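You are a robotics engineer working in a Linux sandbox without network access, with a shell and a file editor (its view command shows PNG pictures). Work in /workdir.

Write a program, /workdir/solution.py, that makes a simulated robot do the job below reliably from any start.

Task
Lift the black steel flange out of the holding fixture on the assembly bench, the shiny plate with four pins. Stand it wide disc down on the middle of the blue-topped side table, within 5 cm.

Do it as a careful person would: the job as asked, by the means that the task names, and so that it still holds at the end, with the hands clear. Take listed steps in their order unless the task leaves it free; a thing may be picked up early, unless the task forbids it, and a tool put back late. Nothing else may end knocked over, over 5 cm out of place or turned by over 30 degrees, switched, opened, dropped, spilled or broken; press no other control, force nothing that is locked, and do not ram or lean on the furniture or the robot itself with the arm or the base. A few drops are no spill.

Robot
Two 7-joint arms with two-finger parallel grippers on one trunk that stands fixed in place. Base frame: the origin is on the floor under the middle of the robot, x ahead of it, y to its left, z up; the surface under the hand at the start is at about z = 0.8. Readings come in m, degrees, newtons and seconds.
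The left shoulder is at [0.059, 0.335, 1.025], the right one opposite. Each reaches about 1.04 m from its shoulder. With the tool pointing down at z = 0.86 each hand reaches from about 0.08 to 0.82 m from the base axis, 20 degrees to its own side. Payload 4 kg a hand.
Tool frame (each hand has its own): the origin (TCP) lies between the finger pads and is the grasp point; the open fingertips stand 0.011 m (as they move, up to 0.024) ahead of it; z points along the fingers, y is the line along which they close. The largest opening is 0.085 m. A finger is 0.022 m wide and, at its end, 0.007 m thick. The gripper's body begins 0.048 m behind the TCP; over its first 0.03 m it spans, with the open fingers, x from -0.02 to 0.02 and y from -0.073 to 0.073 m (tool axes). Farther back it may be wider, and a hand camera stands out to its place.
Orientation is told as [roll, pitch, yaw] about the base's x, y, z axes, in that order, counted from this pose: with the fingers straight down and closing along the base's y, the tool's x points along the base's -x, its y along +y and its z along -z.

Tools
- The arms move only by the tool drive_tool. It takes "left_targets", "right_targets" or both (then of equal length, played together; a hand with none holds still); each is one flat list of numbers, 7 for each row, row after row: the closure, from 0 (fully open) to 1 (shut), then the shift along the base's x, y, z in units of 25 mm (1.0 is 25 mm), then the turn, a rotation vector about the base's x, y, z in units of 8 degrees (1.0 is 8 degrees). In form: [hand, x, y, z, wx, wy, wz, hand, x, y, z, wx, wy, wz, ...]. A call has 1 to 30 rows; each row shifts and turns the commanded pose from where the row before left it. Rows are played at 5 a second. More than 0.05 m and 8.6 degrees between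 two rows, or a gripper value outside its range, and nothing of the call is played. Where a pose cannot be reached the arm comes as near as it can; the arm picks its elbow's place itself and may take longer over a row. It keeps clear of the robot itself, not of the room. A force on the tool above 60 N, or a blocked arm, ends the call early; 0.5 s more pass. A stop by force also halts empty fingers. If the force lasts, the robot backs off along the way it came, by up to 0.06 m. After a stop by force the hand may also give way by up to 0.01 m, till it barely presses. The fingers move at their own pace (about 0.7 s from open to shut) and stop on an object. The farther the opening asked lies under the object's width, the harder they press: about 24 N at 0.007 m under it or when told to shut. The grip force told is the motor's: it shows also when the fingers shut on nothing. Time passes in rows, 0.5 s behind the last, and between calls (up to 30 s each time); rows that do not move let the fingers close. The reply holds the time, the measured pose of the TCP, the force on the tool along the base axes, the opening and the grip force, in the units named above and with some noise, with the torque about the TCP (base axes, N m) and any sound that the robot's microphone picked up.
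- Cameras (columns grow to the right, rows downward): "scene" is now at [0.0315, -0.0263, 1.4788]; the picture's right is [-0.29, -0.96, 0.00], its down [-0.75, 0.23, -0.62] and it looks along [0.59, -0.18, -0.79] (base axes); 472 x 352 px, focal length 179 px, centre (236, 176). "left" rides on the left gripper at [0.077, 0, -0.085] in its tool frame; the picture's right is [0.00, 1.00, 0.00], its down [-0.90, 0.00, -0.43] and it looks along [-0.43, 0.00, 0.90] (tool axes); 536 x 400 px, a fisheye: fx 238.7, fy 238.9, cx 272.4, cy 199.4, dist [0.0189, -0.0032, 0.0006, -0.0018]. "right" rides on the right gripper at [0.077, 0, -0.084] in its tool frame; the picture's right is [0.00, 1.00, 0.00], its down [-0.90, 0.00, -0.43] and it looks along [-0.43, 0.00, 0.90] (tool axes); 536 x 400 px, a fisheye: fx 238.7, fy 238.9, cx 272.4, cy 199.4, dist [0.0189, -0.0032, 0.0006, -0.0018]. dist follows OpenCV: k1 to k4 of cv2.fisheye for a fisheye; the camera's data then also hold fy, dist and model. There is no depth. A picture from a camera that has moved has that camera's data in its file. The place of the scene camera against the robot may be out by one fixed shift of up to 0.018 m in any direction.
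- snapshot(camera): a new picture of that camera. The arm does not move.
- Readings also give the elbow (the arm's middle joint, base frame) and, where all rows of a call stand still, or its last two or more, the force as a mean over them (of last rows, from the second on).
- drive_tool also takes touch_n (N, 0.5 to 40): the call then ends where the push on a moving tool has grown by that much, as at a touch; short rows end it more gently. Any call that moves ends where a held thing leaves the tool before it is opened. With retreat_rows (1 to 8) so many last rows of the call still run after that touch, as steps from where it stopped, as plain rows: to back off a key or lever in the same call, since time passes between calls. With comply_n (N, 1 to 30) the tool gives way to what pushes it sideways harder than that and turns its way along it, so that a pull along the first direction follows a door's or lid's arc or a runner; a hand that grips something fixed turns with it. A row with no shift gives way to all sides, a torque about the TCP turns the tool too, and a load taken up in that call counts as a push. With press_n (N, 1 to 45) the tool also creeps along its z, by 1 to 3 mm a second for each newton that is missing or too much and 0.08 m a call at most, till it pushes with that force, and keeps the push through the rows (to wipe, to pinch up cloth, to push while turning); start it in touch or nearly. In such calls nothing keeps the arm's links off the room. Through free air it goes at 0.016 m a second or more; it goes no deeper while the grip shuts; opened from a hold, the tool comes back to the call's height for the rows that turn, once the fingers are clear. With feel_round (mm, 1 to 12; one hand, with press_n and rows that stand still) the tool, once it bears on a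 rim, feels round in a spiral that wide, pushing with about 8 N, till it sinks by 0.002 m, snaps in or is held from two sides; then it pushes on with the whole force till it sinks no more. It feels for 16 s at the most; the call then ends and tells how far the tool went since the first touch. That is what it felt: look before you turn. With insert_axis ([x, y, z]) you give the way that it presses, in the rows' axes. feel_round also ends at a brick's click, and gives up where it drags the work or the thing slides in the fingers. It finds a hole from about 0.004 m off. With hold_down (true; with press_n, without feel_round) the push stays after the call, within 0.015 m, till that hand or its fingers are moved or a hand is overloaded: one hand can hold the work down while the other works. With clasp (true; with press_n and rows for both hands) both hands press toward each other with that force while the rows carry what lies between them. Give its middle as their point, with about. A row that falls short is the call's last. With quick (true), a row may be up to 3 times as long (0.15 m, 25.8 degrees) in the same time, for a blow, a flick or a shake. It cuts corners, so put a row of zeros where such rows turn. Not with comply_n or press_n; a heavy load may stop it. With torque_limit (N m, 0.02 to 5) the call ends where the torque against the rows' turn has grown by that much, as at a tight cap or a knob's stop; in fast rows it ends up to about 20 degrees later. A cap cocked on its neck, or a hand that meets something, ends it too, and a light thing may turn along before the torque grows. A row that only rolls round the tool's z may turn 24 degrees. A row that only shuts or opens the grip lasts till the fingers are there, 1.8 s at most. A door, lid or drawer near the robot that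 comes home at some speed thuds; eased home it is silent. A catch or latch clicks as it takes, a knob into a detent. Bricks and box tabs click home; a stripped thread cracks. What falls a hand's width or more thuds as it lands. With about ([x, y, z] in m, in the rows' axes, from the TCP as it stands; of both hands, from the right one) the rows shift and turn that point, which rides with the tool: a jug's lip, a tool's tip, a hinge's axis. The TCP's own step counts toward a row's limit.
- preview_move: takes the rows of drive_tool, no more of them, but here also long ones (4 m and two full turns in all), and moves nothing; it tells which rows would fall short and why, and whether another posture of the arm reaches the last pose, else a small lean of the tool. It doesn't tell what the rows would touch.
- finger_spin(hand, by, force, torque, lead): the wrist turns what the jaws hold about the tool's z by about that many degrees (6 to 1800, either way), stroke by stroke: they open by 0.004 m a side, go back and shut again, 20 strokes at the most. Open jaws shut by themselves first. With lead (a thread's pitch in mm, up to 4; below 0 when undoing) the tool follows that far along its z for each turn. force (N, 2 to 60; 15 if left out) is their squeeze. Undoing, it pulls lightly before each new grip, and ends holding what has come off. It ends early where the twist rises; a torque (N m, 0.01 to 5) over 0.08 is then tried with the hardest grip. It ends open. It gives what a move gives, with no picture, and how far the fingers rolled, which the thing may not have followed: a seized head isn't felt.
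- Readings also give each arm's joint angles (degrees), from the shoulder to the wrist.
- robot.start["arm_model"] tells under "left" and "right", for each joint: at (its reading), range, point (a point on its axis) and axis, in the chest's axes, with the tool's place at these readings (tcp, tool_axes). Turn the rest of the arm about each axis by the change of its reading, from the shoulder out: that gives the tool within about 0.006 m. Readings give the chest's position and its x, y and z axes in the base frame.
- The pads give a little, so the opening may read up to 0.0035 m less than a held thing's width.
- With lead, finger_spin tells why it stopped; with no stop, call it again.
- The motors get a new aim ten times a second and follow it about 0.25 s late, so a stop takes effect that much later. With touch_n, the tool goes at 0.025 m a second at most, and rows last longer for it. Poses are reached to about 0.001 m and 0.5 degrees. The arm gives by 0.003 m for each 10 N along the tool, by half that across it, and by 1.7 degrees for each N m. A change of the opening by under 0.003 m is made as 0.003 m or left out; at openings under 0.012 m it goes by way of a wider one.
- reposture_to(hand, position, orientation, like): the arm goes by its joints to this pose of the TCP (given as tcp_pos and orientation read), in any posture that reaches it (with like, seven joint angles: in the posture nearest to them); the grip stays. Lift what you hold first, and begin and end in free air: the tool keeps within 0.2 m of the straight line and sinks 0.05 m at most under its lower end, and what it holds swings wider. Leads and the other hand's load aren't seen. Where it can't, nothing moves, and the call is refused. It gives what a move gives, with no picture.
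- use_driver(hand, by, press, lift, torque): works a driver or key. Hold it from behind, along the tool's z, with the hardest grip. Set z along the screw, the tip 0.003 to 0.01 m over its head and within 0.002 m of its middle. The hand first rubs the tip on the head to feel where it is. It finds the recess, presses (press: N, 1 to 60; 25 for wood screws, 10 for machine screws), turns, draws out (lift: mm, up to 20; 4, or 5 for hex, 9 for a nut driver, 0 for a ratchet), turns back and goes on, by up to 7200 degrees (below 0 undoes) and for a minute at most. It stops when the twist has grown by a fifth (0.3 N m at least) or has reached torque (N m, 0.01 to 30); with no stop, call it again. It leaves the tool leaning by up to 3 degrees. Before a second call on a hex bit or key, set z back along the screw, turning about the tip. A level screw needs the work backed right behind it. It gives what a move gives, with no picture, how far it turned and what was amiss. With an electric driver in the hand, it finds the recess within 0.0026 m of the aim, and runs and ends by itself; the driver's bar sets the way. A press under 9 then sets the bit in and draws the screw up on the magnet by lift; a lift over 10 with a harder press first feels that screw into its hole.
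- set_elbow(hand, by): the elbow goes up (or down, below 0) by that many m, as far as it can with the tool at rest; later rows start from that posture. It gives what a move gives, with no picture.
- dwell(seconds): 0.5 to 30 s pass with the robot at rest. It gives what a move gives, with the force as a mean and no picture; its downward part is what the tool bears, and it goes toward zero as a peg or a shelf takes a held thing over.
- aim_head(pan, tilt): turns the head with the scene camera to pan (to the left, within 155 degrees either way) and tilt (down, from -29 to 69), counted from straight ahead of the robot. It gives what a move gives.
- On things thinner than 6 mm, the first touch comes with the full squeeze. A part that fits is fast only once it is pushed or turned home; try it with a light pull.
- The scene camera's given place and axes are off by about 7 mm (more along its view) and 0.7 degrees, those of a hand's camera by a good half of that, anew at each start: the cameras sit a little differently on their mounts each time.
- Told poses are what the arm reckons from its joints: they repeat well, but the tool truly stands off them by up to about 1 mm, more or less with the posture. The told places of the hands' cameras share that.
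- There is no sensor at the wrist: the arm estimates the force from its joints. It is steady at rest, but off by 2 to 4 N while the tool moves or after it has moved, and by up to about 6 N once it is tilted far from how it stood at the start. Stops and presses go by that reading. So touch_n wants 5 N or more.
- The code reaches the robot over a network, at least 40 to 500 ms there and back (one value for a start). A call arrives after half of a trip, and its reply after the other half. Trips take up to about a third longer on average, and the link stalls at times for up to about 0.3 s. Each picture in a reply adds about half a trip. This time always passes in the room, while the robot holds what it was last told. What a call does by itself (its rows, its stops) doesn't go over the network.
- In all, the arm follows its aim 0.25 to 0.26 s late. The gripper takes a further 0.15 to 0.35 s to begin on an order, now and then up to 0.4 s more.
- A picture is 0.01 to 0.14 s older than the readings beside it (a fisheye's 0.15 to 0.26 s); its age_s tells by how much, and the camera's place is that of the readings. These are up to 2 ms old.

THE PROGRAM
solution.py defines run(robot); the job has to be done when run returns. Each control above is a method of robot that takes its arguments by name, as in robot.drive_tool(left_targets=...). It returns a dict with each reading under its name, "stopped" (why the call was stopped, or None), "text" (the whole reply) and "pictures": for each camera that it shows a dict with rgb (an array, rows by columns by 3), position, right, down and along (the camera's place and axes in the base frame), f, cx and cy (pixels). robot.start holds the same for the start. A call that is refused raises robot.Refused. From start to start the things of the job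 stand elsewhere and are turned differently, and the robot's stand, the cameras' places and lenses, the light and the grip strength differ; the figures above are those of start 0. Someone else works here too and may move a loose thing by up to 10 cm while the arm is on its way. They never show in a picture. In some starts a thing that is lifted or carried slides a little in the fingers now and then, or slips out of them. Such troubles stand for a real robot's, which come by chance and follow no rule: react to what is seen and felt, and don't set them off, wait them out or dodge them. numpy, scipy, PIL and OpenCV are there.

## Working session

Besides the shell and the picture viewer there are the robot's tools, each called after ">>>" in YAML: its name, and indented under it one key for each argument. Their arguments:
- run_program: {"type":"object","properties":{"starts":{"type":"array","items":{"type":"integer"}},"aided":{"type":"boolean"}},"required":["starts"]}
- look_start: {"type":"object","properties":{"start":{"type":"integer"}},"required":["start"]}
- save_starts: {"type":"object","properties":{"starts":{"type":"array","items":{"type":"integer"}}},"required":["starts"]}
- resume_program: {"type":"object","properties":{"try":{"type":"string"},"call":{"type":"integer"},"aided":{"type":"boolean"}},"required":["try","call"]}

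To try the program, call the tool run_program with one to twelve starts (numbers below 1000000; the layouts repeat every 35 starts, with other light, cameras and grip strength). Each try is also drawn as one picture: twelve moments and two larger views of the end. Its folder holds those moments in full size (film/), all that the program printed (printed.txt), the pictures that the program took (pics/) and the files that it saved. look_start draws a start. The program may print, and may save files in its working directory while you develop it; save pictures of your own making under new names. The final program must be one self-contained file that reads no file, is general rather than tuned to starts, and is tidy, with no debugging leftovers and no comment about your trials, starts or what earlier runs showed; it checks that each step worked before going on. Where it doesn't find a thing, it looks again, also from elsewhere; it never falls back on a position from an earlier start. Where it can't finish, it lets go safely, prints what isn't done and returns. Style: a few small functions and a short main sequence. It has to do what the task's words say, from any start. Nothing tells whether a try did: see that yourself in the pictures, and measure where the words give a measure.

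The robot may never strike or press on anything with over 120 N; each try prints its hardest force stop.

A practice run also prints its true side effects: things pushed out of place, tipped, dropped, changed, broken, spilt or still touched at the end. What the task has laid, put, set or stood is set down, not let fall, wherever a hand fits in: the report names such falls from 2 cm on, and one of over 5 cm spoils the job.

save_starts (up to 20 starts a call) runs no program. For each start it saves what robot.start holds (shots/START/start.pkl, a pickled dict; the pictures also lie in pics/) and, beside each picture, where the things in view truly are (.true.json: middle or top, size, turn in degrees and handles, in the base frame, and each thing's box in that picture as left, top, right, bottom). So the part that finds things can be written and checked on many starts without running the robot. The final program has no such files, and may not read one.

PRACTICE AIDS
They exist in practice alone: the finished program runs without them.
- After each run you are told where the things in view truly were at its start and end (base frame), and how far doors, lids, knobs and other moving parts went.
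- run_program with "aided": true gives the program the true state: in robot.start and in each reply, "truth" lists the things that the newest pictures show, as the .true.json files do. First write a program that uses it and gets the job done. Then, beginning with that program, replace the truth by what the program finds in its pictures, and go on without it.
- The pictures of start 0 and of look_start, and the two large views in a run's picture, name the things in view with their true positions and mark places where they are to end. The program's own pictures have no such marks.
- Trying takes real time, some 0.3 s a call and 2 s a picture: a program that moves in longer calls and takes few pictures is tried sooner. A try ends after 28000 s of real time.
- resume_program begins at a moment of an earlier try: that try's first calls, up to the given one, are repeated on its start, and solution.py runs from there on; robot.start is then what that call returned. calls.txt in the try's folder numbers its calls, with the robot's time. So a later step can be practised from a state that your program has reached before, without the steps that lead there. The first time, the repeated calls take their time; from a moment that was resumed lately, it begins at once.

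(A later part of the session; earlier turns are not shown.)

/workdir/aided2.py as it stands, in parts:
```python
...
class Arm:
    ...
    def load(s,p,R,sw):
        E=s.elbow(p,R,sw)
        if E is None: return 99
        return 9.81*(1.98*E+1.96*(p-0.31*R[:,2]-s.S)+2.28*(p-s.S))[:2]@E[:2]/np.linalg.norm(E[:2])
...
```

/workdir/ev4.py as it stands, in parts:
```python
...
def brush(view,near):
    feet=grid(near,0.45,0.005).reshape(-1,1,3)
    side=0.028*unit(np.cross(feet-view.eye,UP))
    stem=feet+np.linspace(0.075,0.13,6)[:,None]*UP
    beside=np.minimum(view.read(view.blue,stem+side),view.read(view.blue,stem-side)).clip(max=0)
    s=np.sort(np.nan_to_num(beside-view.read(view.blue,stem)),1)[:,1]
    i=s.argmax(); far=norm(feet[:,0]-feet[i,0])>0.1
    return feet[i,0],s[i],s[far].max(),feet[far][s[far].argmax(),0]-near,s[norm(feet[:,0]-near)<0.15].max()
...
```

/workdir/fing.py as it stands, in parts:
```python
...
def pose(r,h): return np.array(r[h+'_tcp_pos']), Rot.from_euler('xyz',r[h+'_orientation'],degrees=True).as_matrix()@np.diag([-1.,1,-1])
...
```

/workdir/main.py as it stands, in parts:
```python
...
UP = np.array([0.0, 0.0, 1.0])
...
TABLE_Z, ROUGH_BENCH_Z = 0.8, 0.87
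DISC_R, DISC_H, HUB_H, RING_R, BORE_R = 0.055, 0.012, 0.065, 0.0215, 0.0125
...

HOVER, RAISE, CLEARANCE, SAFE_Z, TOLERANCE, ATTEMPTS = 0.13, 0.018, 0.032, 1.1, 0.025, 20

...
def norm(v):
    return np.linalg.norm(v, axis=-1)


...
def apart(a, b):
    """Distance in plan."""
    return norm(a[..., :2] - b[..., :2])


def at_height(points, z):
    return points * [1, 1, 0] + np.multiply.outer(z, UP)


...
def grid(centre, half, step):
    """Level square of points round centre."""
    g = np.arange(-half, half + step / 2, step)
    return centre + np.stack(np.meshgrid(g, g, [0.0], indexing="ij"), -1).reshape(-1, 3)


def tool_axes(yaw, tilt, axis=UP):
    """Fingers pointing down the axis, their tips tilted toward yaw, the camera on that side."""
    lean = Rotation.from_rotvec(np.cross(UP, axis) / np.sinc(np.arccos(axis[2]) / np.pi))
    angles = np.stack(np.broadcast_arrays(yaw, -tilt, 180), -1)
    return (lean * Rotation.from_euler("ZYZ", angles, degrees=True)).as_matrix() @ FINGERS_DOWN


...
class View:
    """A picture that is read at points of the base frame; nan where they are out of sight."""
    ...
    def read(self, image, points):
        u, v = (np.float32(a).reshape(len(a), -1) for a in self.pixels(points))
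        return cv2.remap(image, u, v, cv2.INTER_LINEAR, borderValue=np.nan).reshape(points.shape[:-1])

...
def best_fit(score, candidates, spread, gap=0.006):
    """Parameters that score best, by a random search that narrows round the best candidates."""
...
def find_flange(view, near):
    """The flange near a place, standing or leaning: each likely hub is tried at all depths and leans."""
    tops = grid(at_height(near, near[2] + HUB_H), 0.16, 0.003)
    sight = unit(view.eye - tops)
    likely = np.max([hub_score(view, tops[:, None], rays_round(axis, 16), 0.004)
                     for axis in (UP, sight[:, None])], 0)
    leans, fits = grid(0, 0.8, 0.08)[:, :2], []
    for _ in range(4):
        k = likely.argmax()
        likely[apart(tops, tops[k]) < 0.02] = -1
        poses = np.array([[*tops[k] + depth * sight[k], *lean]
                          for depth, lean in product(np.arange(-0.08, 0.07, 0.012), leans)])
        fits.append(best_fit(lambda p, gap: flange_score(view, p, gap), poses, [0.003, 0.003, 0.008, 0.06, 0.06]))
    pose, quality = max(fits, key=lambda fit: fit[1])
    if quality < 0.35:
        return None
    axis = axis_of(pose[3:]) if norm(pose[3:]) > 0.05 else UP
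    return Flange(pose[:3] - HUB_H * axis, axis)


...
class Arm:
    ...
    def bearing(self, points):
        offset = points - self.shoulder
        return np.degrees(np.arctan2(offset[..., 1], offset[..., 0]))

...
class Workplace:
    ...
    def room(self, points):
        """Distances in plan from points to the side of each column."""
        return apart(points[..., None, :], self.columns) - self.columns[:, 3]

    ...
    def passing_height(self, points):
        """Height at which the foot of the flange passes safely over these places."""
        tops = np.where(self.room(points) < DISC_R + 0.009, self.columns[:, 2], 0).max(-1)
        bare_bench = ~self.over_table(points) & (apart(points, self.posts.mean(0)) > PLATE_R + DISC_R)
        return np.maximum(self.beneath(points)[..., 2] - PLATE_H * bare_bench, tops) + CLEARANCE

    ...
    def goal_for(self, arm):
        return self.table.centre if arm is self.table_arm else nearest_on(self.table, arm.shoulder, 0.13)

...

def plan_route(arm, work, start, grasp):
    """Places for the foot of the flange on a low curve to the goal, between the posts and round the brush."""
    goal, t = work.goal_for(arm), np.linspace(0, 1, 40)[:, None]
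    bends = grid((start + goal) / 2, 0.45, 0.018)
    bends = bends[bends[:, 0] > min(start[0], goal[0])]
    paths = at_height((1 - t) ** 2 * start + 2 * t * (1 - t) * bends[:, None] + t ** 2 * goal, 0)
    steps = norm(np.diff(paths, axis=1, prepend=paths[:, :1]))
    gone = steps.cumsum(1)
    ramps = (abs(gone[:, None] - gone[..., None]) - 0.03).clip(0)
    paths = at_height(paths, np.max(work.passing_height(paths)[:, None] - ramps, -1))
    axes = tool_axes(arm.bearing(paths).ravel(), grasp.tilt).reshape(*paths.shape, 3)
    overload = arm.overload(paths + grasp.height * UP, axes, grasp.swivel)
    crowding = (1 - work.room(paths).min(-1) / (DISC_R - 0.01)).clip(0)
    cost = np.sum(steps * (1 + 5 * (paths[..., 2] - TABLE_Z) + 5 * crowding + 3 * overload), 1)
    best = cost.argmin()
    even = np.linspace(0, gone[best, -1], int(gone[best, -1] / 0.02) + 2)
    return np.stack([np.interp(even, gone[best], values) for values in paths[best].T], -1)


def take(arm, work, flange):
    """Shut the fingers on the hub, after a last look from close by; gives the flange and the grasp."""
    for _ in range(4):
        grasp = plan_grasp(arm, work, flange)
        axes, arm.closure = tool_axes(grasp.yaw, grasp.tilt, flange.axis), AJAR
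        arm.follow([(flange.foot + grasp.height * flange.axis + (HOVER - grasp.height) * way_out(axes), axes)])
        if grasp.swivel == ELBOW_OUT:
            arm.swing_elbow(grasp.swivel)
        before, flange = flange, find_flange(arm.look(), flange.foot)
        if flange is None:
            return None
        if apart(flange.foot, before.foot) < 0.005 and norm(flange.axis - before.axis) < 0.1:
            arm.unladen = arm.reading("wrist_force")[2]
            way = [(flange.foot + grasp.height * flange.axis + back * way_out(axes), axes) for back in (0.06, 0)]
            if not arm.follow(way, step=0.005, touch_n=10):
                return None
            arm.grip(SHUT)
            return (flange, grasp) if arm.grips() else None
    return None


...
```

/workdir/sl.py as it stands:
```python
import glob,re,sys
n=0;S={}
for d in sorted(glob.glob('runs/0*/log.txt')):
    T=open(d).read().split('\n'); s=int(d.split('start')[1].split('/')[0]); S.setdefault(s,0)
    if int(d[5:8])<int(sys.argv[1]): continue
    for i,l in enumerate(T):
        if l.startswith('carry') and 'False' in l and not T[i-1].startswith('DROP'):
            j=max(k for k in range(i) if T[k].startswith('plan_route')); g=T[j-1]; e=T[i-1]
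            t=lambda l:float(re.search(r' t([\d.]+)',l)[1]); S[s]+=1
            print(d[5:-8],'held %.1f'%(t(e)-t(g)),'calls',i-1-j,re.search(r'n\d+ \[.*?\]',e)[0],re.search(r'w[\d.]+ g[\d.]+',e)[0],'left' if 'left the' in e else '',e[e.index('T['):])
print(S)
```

View /workdir/v/a.png

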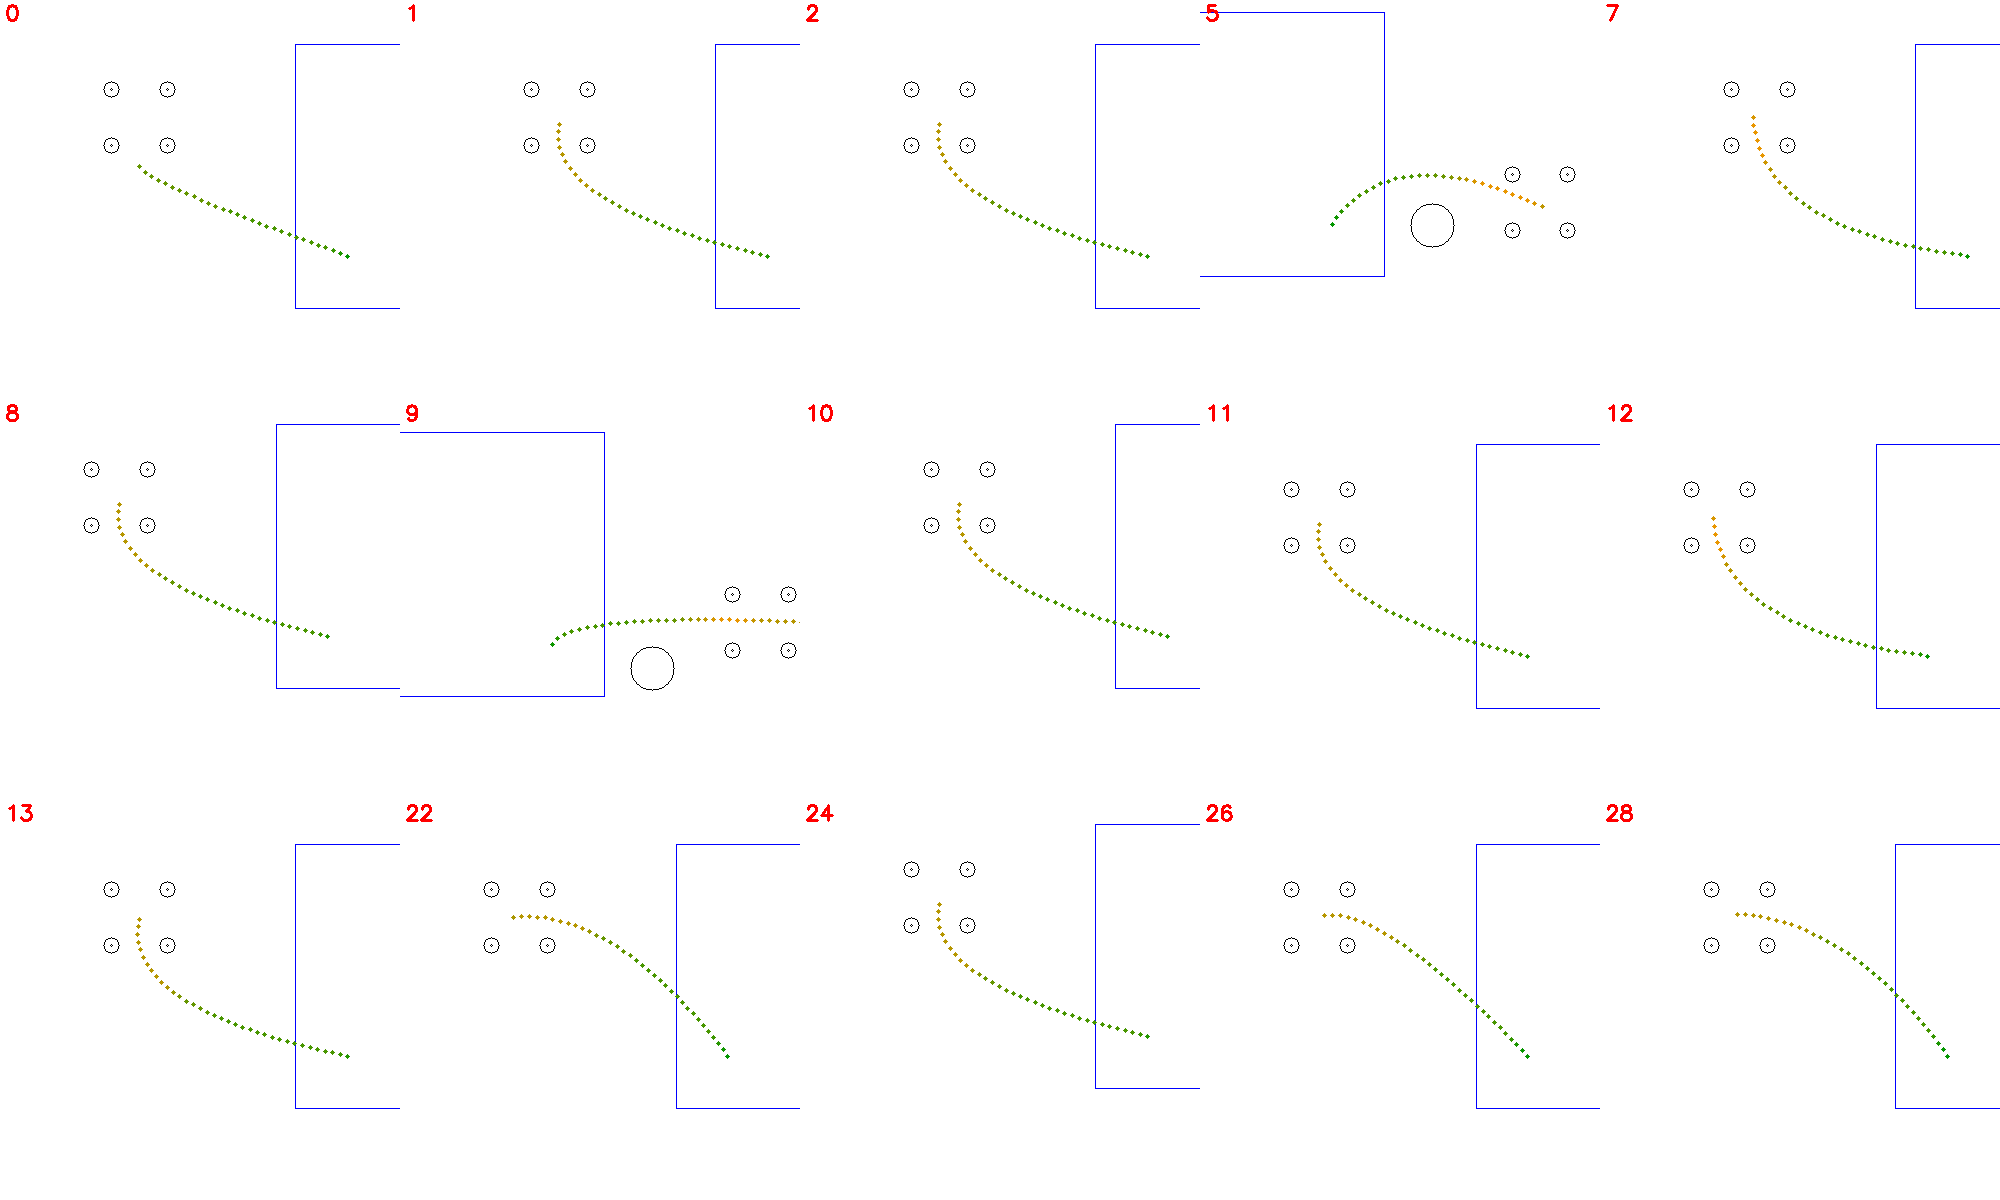

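```bash
cd /workdir && ls runs/020_start44 runs/020_start44/* | head -80; cat runs/020_start44/printed.txt; cut -c1-260 runs/020_start44/calls.txt | head -60
```

```text
runs/020_start44/calls.txt
runs/020_start44/film.png
runs/020_start44/printed.txt
runs/020_start44/solution.py

runs/020_start44:
calls.txt
film
film.png
pics
printed.txt
solution.py

runs/020_start44/film:
00_0s.png
01_16s.png
02_28s.png
03_42s.png
04_60s.png
05_69s.png
06_85s.png
07_96s.png
08_115s.png
09_131s.png
10_144s.png
11_146s.png

runs/020_start44/pics:
000_left.json
000_left.png
000_right.json
000_right.png
000_scene.json
000_scene.png
005_scene.json
005_scene.png
007_left.json
007_left.png
009_scene.json
009_scene.png
011_right.json
011_right.png
012_scene.json
012_scene.png
014_right.json
014_right.png
028_right.json
028_right.png
031_right.json
031_right.png
033_right.json
033_right.png
036_scene.json
036_scene.png
038_left.json
038_left.png
041_left.json
041_left.png
043_left.json
043_left.png
045_scene.json
045_scene.png
048_left.json
048_left.png
053_left.json
053_left.png
056_left.json
056_left.png
058_left.json
058_left.png
061_scene.json
061_scene.png
063_left.json
063_left.png
066_left.json
066_left.png
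068_left.json
068_left.png
071_scene.json
071_scene.png
Not done: the flange is not known to stand on the middle of the side table: the flange is not to be seen with its hub upward.
1 7.8 s reposture_to
2 16.2 s reposture_to
3 16.4 s snapshot
4 18.8 s drive_tool
5 19.0 s snapshot
6 21.4 s drive_tool
7 21.7 s snapshot
8 23.9 s drive_tool
9 24.1 s snapshot
10 28.3 s snapshot
11 30.9 s drive_tool
12 31.2 s snapshot
13 37.2 s drive_tool
14 39.1 s drive_tool
15 42.3 s drive_tool
16 45.7 s drive_tool
17 49.1 s drive_tool
18 50.8 s drive_tool
19 52.6 s drive_tool
20 54.4 s drive_tool
21 56.3 s drive_tool
22 56.5 s snapshot
23 60.3 s drive_tool
24 60.5 s snapshot
25 64.5 s drive_tool
26 64.7 s snapshot
27 68.3 s drive_tool
28 68.6 s snapshot
29 73.1 s drive_tool
30 73.4 s snapshot
31 77.6 s drive_tool
32 77.8 s snapshot
33 82.5 s drive_tool
34 82.7 s snapshot
35 85.1 s snapshot
36 90.7 s drive_tool
37 90.9 s snapshot
38 94.1 s drive_tool
39 95.8 s drive_tool
40 100.1 s drive_tool
41 100.4 s snapshot
42 104.0 s drive_tool
43 104.2 s snapshot
44 108.0 s drive_tool
45 108.2 s snapshot
46 114.7 s drive_tool
47 114.9 s snapshot
48 119.4 s drive_tool
49 119.7 s snapshot
50 123.7 s drive_tool
51 124.0 s snapshot
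52 127.0 s drive_tool
53 127.2 s snapshot
54 130.5 s aim_head
55 130.8 s snapshot
56 132.3 s drive_tool
57 132.6 s snapshot
58 136.4 s drive_tool
59 136.8 s snapshot
60 139.8 s drive_tool
```

```bash
cd /workdir && grep -n -i "60 N\|above\|blocked" runs/021_start44/log.txt | cut -c1-330; n=$(grep -n -i "60 N\|above\|blocked" runs/021_start44/log.txt | head -1 | cut -d: -f1); sed -n "$((n-14)),$((n+8))p" runs/021_start44/log.txt | cut -c1-330; python3 sl.py 10
```

```text
153:  drive l t151.2 n17 [0.5001, 0.1307, 0.8904] F[1.6, -0.6, -0.7] w0.0 g7.0 e[0.24, 0.29, 1.4] j[14, 26, -13, 107, 9, 34, -8] stopped in row 7 (left hand): the force on the tool passed its limit at 60 N (th  T[0.48, 0.124, 0.832] 0
find_brush 0.0s 8 [[0.42, -0.2], [0.44, -0.2]]
plan_grasp 0.1s Grasp(-33.149, 13.000, 0.043, 10)
  drive l t136.1 n5 [0.4223, 0.0986, 0.9336] F[1.3, 0.9, 0.2] w0.0663 g0.0 e[0.18, 0.3, 1.43] j[18, 17, -18, 112, 9, 40, -8]   T[0.422, 0.097, 0.832] 0
  snap 15 left T[0.422, 0.097, 0.832] 0
best_fit 0.2s q=0.61
best_fit 0.2s q=0.23
best_fit 0.2s q=0.22
best_fit 0.2s q=0.26
find_flange 1.1s Flange([0.4219, 0.0977, 0.8003], [0.0, 0.0, 1.0])
  drive l t142.2 n19 [0.4223, 0.0984, 0.8441] F[1.3, -0.2, -0.5] w0.0663 g0.1 e[0.23, 0.26, 1.4] j[23, 26, -12, 120, 15, 22, -13]   T[0.422, 0.097, 0.832] 0
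  drive l t144.2 n1 [0.4218, 0.0986, 0.8442] F[-0.1, -1.9, -0.3] w0.048 g31.9 e[0.23, 0.26, 1.4] j[23, 26, -13, 120, 15, 22, -13]   T[0.423, 0.098, 0.833] 0
plan_route 0.5s [[0.42, 0.1, 0.88], [0.49, 0.13, 0.83], [0.57, 0.17, 0.83], [0.64, 0.2, 0.83]]
  drive l t146.8 n5 [0.4217, 0.098, 0.8612] F[1.5, -0.5, -14.0] w0.048 g31.7 e[0.22, 0.27, 1.41] j[22, 24, -14, 118, 13, 26, -12]   T[0.423, 0.098, 0.85] 0
  drive l t149.1 n8 [0.4211, 0.0975, 0.9245] F[1.0, -0.6, -15.1] w0.048 g32.2 e[0.18, 0.3, 1.43] j[18, 18, -18, 113, 9, 37, -8]   T[0.422, 0.097, 0.913] 0
  drive l t151.2 n17 [0.5001, 0.1307, 0.8904] F[1.6, -0.6, -0.7] w0.0 g7.0 e[0.24, 0.29, 1.4] j[14, 26, -13, 107, 9, 34, -8] stopped in row 7 (left hand): the force on the tool passed its limit at 60 N (th  T[0.48, 0.124, 0.832] 0
carry 0.8s False
  drive l t152.8 n1 [0.4985, 0.1305, 0.8904] F[0.0, -0.4, 3.0] w0.0 g25.7 e[0.24, 0.29, 1.4] j[14, 26, -13, 108, 10, 33, -8]   T[0.48, 0.124, 0.832] 0
  drive l t154.9 n1 [0.4984, 0.1301, 0.8905] F[1.2, -1.2, -1.0] w0.0667 g0.0 e[0.24, 0.29, 1.4] j[14, 26, -13, 108, 9, 34, -8]   T[0.48, 0.124, 0.832] 0
  drive l t156.7 n5 [0.4983, 0.1317, 0.969] F[1.7, 0.5, -2.3] w0.0667 g0.1 e[0.2, 0.31, 1.42] j[12, 19, -15, 101, 6, 47, -5]   T[0.48, 0.124, 0.832] 0
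let_go 0.0s False
  drive l t158.2 n4 [0.4442, 0.157, 1.0399] F[2.5, 0.7, -0.7] w0.0846 g0.0 e[0.11, 0.33, 1.44] j[9, 7, -16, 103, 2, 56, -2]   T[0.48, 0.124, 0.832] 0
  snap 16 left T[0.48, 0.124, 0.832] 0
best_fit 0.1s q=0.50
010_start11 held 2.5 calls 1 n5 [0.7895, 0.3481, 0.9353] w0.0481 g37.7  T[0.789, 0.348, 0.902] 0
010_start11 held 13.6 calls 4 n15 [0.4571, -0.15, 0.9057] w0.0 g2.0 left T[0.472, -0.114, 0.832] 0
010_start11 held 7.3 calls 3 n16 [0.658, -0.3111, 0.8812] w0.0415 g35.0  T[0.649, -0.311, 0.832] 0
010_start13 held 3.0 calls 1 n8 [0.7761, 0.2983, 0.9444] w0.0463 g30.6  T[0.773, 0.302, 0.907] 4
010_start22 held 5.2 calls 2 n14 [0.807, 0.3638, 1.0108] w0.0008 g2.5 left T[0.799, 0.369, 0.902] 0
010_start4 held 6.1 calls 2 n14 [0.7049, 0.3185, 1.0428] w0.0 g17.5 left T[0.704, 0.301, 0.907] 4
010_start4 held 8.5 calls 3 n17 [0.6494, -0.3665, 0.8756] w0.0 g15.9 left T[0.597, -0.344, 0.832] 0
010_start4 held 3.9 calls 2 n2 [0.5979, -0.3424, 0.8812] w0.0404 g14.1  T[0.591, -0.342, 0.832] 0
011_start4 held 5.4 calls 3 n15 [0.5698, -0.3014, 0.8759] w0.0149 g1.6 left T[0.518, -0.27, 0.832] 0
011_start6 held 4.5 calls 3 n15 [0.5151, -0.3083, 0.8827] w0.0 g17.2 left T[0.487, -0.301, 0.832] 0
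013_start10 held 4.6 calls 2 n14 [0.8388, 0.2497, 0.9842] w0.0333 g1.7 left T[0.842, 0.253, 0.902] 0
013_start10 held 3.2 calls 1 n5 [0.8427, 0.2528, 0.9479] w0.0462 g39.9  T[0.842, 0.253, 0.902] 0
013_start11 held 5.2 calls 2 n14 [0.791, 0.3493, 1.0047] w0.0081 g2.0 left T[0.795, 0.341, 0.902] 0
013_start11 held 6.7 calls 3 n18 [0.5507, -0.0416, 0.9463] w0.0 g29.2 left T[0.583, -0.038, 0.861] 39
013_start11 held 10.2 calls 3 n24 [0.6561, -0.3178, 0.8776] w0.0464 g31.3  T[0.649, -0.318, 0.833] 0
013_start22 held 2.1 calls 1 n5 [0.8082, 0.3636, 0.9351] w0.0488 g0.2  T[0.807, 0.364, 0.902] 0
013_start34 held 2.8 calls 1 n5 [0.7918, 0.2997, 0.9333] w0.0475 g28.6  T[0.789, 0.3, 0.902] 0
013_start34 held 5.0 calls 2 n14 [0.7902, 0.3002, 0.9846] w0.0 g20.0 left T[0.79, 0.3, 0.902] 0
013_start34 held 6.4 calls 3 n26 [0.5111, 0.0695, 0.9444] w0.0116 g2.3 left T[0.521, 0.124, 0.882] 0
013_start34 held 10.5 calls 3 n28 [0.6469, -0.3025, 0.8913] w0.0 g23.5 left T[0.635, -0.272, 0.832] 0
014_start21 held 10.0 calls 3 n18 [0.662, -0.3667, 0.8843] w0.0 g25.1 left T[0.634, -0.351, 0.832] 0
014_start8 held 4.4 calls 2 n15 [0.7067, 0.3161, 1.0099] w0.014 g1.8 left T[0.703, 0.31, 0.902] 0
015_start15 held 5.6 calls 2 n10 [0.7897, 0.3001, 0.9801] w0.0 g18.0 left T[0.781, 0.301, 0.902] 0
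015_start24 held 3.4 calls 1 n5 [0.8385, 0.3022, 0.9431] w0.0462 g43.5  T[0.841, 0.301, 0.902] 0
017_start14 held 13.8 calls 4 n16 [0.4536, -0.2205, 0.8919] w0.0 g25.8 left T[0.462, -0.201, 0.832] 0
021_start1033 held 2.5 calls 1 n5 [0.84, 0.3469, 0.9429] w0.0464 g3.4  T[0.839, 0.348, 0.902] 0
021_start1033 held 6.8 calls 3 n15 [0.6094, -0.2422, 0.877] w0.0368 g1.2 left T[0.568, -0.221, 0.832] 0
021_start44 held 4.5 calls 2 n2 [0.4901, 0.0689, 0.8809] w0.0421 g30.9  T[0.49, 0.07, 0.832] 0
021_start44 held 3.0 calls 1 n5 [0.4231, 0.0963, 0.8636] w0.048 g32.1  T[0.424, 0.096, 0.833] 0
021_start44 held 7.0 calls 3 n17 [0.5001, 0.1307, 0.8904] w0.0 g7.0  T[0.48, 0.124, 0.832] 0
021_start44 held 4.2 calls 2 n2 [0.48, 0.1239, 0.8809] w0.0421 g32.0  T[0.481, 0.124, 0.832] 0
021_start57 held 6.3 calls 3 n16 [0.5899, -0.2678, 0.8757] w0.0 g16.7 left T[0.544, -0.241, 0.832] 0
021_start57 held 5.6 calls 3 n9 [0.6288, -0.3001, 0.8759] w0.0024 g2.2 left T[0.582, -0.271, 0.832] 0
021_start57 held 6.8 calls 3 n7 [0.6642, -0.3198, 0.8844] w0.0 g17.7 left T[0.636, -0.32, 0.832] 0
021_start57 held 4.3 calls 2 n2 [0.6378, -0.3209, 0.88] w0.0464 g2.7  T[0.641, -0.318, 0.832] 0
021_start57 held 2.3 calls 1 n5 [0.6401, -0.3203, 0.8659] w0.0464 g24.4  T[0.639, -0.32, 0.832] 0
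{0: 0, 10: 2, 26: 0, 3: 0, 5: 0, 7: 0, 8: 1, 9: 0, 1: 0, 11: 6, 12: 0, 13: 1, 14: 1, 18: 0, 2: 0, 22: 2, 4: 4, 6: 1, 15: 1, 16: 0, 17: 0, 19: 0, 20: 0, 21: 1, 23: 0, 24: 1, 25: 0, 27: 0, 28: 0, 29: 0, 30: 0, 31: 0, 32: 0, 33: 0, 34: 4, 1033: 2, 44: 4, 57: 5}
```

View /workdir/runs/020_start44/film.png

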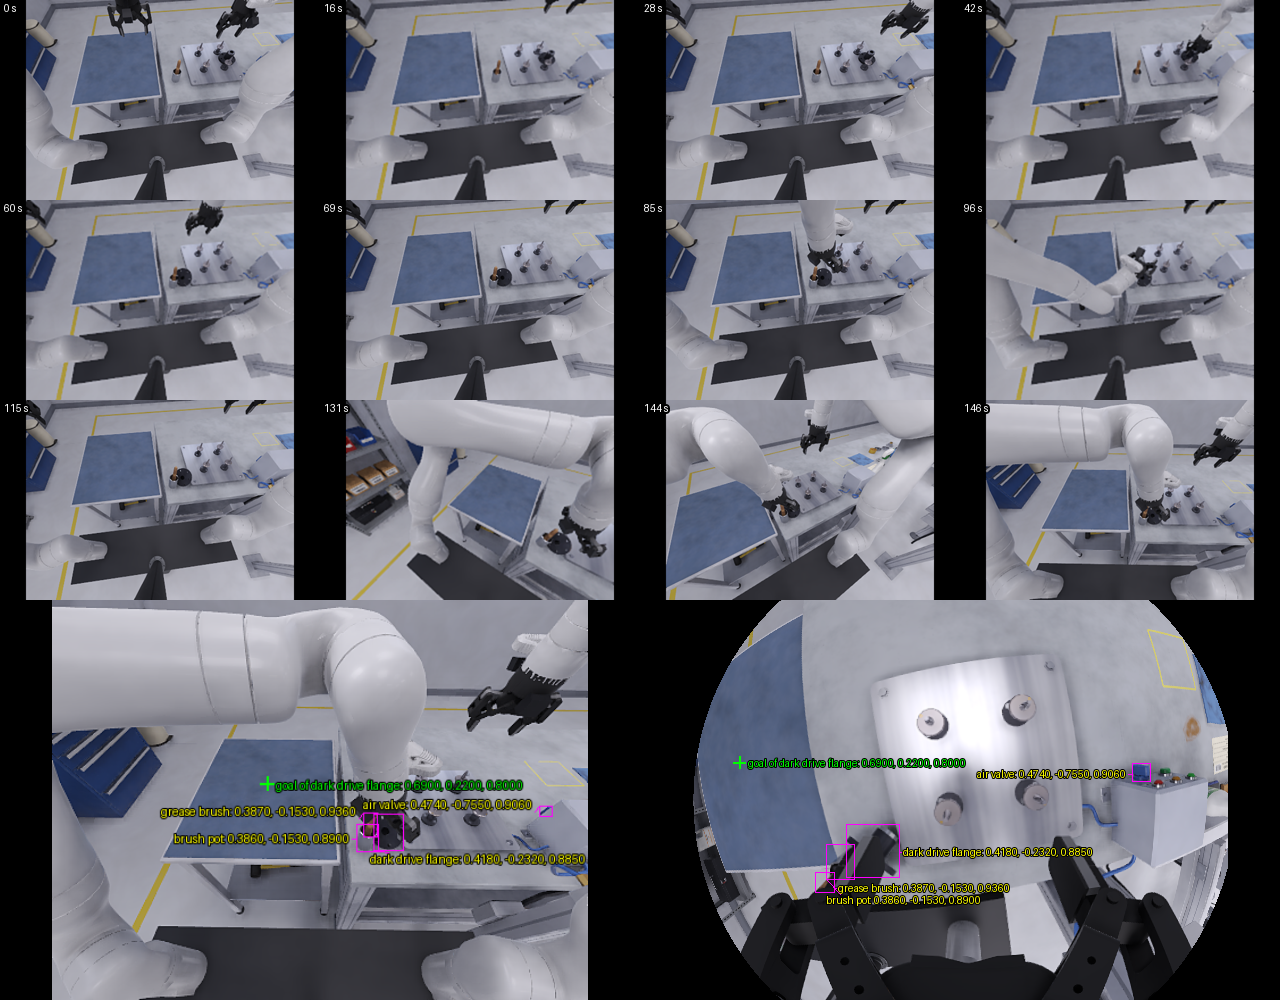

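```bash
cd /workdir && cat > t8.py <<'E'
import json,glob,pickle,numpy as np,main as M
from PIL import Image
np.set_printoptions(precision=3,suppress=True)
bf=M.best_fit; Q=[]
def f(*a,**k):
    r=bf(*a,**k); Q.append(r[1]); return r
M.best_fit=f
for p in sorted(glob.glob('runs/020_start44/pics/0[2-6]*_[lr]*.png')):
    c=json.load(open(p[:-3]+'json')); c={k:(np.array(v) if isinstance(v,list) else v) for k,v in c.items()}; c['rgb']=np.array(Image.open(p).convert('RGB'))
    Q.clear(); r=M.find_flange(M.View(c),np.array([.418,-.232,.87])); print(p[-13:],r,None if r is None else np.degrees(np.arccos(r.axis[2])).round(),np.round(Q,2))
L=pickle.load(open('lean.pkl','rb')); print(type(L),len(L)); e=L[0]; print(type(e), e.keys() if hasattr(e,'keys') else [type(x) for x in e])
E
python3 t8.py; grep -h "find_flange" runs/01[6-9]*/log.txt runs/021*/log.txt | grep -v "0.0, 0.0, 1.0" | grep Flange | sed -E 's/.*\], \[(.*)\]\)/\1/' | awk -F, '{printf "%.0f ", atan2(sqrt($1*$1+$2*$2),$3)*57.3}'; echo; grep -ho "T\[.*\] [0-9]*$" runs/01[6-9]*/log.txt | awk '{print $NF}' | sort -n | uniq -c | tr '\n' ';'
```

```text
028_right.png None None [0.18 0.23 0.22 0.22]
031_right.png None None [0.26 0.18 0.27 0.26]
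033_right.png None None [0.26 0.27 0.22 0.2 ]
/038_left.png None None [0.3  0.21 0.19 0.18]
/041_left.png None None [0.24 0.23 0.19 0.16]
/043_left.png None None [0.29 0.19 0.22 0.19]
/048_left.png None None [0.27 0.25 0.24 0.24]
/053_left.png None None [0.31 0.17 0.19 0.32]
/056_left.png None None [0.32 0.27 0.15 0.28]
/058_left.png None None [0.31 0.24 0.17 0.31]
/063_left.png None None [0.29 0.22 0.2  0.28]
/066_left.png None None [0.23 0.24 0.2  0.16]
/068_left.png None None [0.29 0.18 0.2  0.19]
<class 'dict'> 7
39 40 30 29 31 30 4 4 42 48 47 28 27 28 28 40 40 4 4 
    600 0;     22 1;      3 2;      6 3;     27 4;      3 6;      1 7;      2 8;      3 27;     26 28;     13 29;     17 30;      3 31;      3 32;      3 33;      3 34;      3 35;     13 39;      6 40;     11 41;      3 42;      1 44;      2 46;      1 47;     13 48;      1 68;Traceback (most recent call last):
  File "/workdir/t8.py", line 11, in <module>
    L=pickle.load(open('lean.pkl','rb')); print(type(L),len(L)); e=L[0]; print(type(e), e.keys() if hasattr(e,'keys') else [type(x) for x in e])
                                                                   ~^^^
KeyError: 0
```

```bash
cd /workdir && cp main.py main_v3.py && python3 - <<'E'
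s=open('main.py').read()
a=s.index('def plan_route'); b=s.index('def take(')
new='''def curves(work, start, goal, bends):
    """Curves from start to goal, each set by two bends, as low as is safe; and the way gone along them."""
    t = np.linspace(0, 1, 40)[:, None]
    inner = (1 - t) * bends[:, None, 0] + t * bends[:, None, 1]
    paths = at_height((1 - t) ** 3 * start + 3 * t * (1 - t) * inner + t ** 3 * goal, 0)
    gone = norm(np.diff(paths, axis=1, prepend=paths[:, :1])).cumsum(1)
    ramps = (abs(gone[:, None] - gone[..., None]) - 0.03).clip(0)
    return at_height(paths, np.max(work.passing_height(paths)[:, None] - ramps, -1)), gone


def plan_route(arm, work, start, grasp):
    """Places for the foot of the flange on a low way to the goal, between the posts and round the brush."""
    goal = work.goal_for(arm) + CLEARANCE * UP
    if start[2] < goal[2]:
        return np.linspace(at_height(start, goal[2]), goal, int(apart(start, goal) / 0.02) + 2)

    def score(bends, _):
        paths, gone = curves(work, start, goal, bends)
        axes = tool_axes(arm.bearing(paths).ravel(), grasp.tilt).reshape(*paths.shape, 3)
        overload = arm.overload(paths + grasp.height * UP, axes, grasp.swivel)
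        crowding = (1 - work.room(paths).min(-1) / DISC_R).clip(0)
        inward = (min(start[0], goal[0]) - paths[..., 0]).clip(0)
        cost = 1 + 5 * (paths[..., 2] - TABLE_Z) + 5 * crowding + 3 * overload + 50 * inward
        return -np.sum(cost[:, 1:] * np.diff(gone), 1)
    bends = np.array(list(product(grid(start, 0.3, 0.075), grid(goal, 0.3, 0.15))))
    (path,), (gone,) = curves(work, start, goal, best_fit(score, bends, 0.06)[0][None])
    even = np.linspace(0, gone[-1], int(gone[-1] / 0.02) + 2)
    return np.stack([np.interp(even, gone, values) for values in path.T], -1)


'''
s=s[:a]+new+s[b:]
s=s.replace("    if quality < 0.35:\n        return None\n    axis","    if quality < 0.35 or norm(pose[3:]) > MAX_LEAN:\n        return None\n    axis")
s=s.replace("HOVER, RAISE, CLEARANCE, SAFE_Z, TOLERANCE, ATTEMPTS = 0.13, 0.018, 0.032, 1.1, 0.025, 20","HOVER, RAISE, CLEARANCE, SAFE_Z, TOLERANCE = 0.13, 0.018, 0.032, 1.1, 0.025\nMAX_LEAN, ATTEMPTS = np.radians(55), 20")
open('main.py','w').write(s)
E
python3 t7.py main
```

```text
0 [0.686 0.298] [-0.002  0.002] over 0.0 pin 83 len 0.60 [101 101 101 101 101 101  83  81  81  81  81  81  81  81  46] 3.3
1 [0.79 0.25] [0. 0.] over 0.0 pin 67 len 0.70 [160 160 160 160 152 113 101 101  99  81  81  81  81  81  81  81  58  32] 3.1
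2 [0.79 0.3 ] [0. 0.] over 0.0 pin 67 len 0.70 [160 160 160 160 152 113 101 101  99  81  81  81  81  81  81  81  58  32] 3.1
5 [ 0.581 -0.405] [0.002 0.   ] over 0.0 pin 65 len 0.60 [160 160 160 160 160 121 101 101 100  81  81  81  81  77  45] 3.1
7 [0.809 0.285] [-0.002 -0.018] over 0.0 pin 66 len 0.72 [160 160 160 160 159 122 101 101 101  81  81  81  81  81  81  79  63  42] 3.0
8 [0.84 0.35] [0. 0.] over 0.0 pin 67 len 0.70 [160 160 160 160 152 113 101 101  99  81  81  81  81  81  81  81  58  32] 3.1
9 [ 0.54  -0.567] [ 0.004 -0.006] over 0.0 pin 67 len 0.68 [158 160 160 160 160 160 160 140 104 101 101  86  81  81  81  81  57] 3.1
10 [0.84 0.25] [0. 0.] over 0.1 pin 67 len 0.70 [160 160 160 160 152 113 101 101  99  81  81  81  81  81  81  81  58  32] 3.1
11 [0.79 0.35] [0. 0.] over 0.0 pin 67 len 0.70 [160 160 160 160 152 113 101 101  99  81  81  81  81  81  81  81  58  32] 3.2
12 [0.799 0.369] [ 0.004 -0.004] over 0.1 pin 67 len 0.72 [160 160 160 160 158 123 101 101 101  82  81  81  81  81  81  80  64  43] 3.3
13 [0.802 0.302] [0. 0.] over 0.0 pin 67 len 0.72 [160 160 160 160 160 131 101 101 101  86  81  81  81  81  81  81  76  51] 3.1
22 [0.807 0.365] [0. 0.] over 0.0 pin 67 len 0.70 [145 160 160 160 160 128 102 101  97  81  81  81  81  81  81  72  35  32] 3.1
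24 [0.84 0.3 ] [0. 0.] over 0.0 pin 67 len 0.70 [160 160 160 160 152 113 101 101  99  81  81  81  81  81  81  81  58  32] 3.1
26 [0.817 0.334] [-0.006  0.004] over 0.0 pin 67 len 0.68 [160 160 160 160 144 107 101 101  85  81  81  81  81  81  76  47  32] 4.4
28 [0.815 0.309] [ 0.    -0.002] over 0.0 pin 67 len 0.70 [159 160 160 160 158 121 101 101  96  82  81  81  81  81  80  65  32  32] 3.5
```

View /workdir/v/a.png

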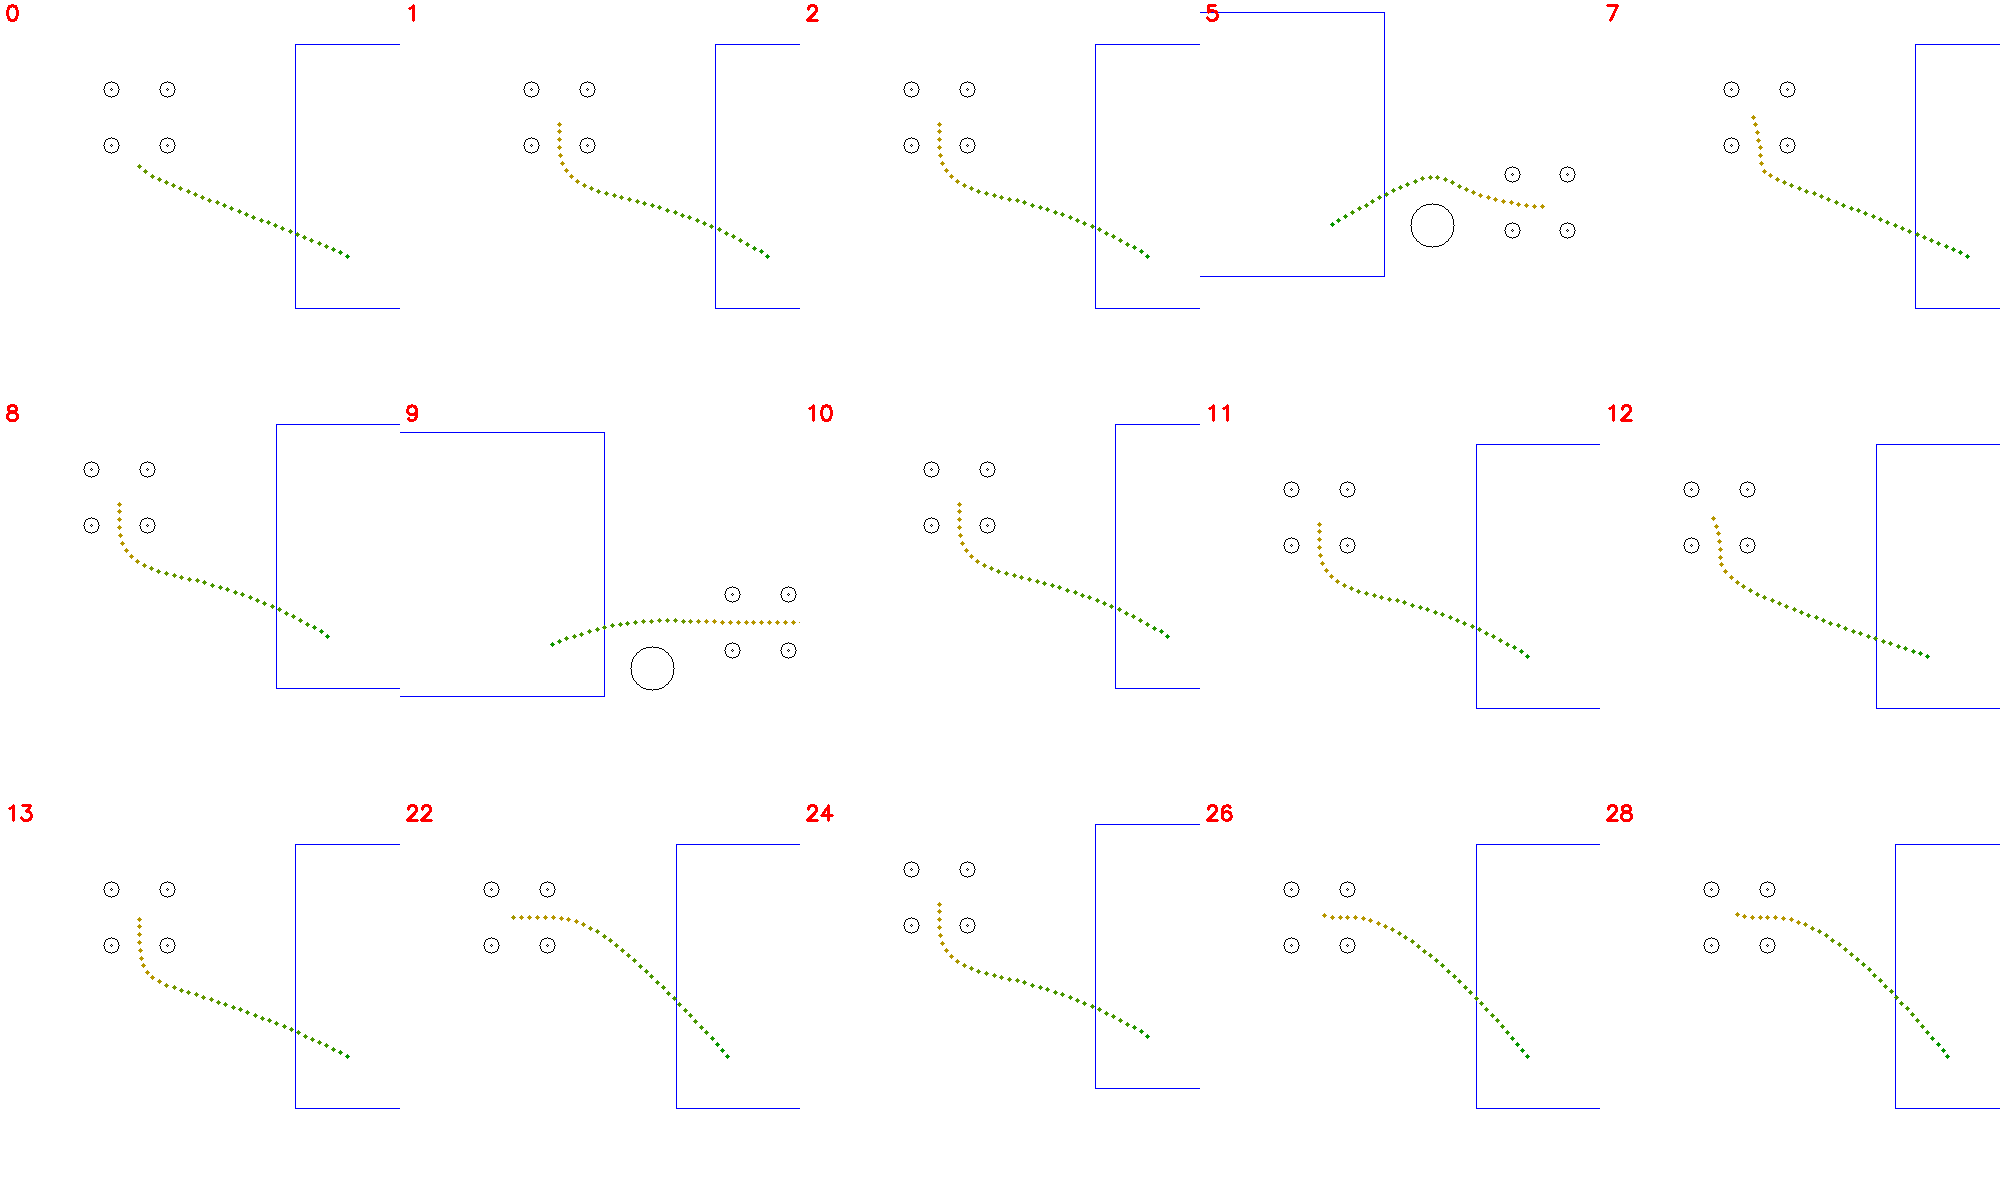

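```bash
cd /workdir && cat main.py dbg.py > solution.py
```

```text
(no output)
```

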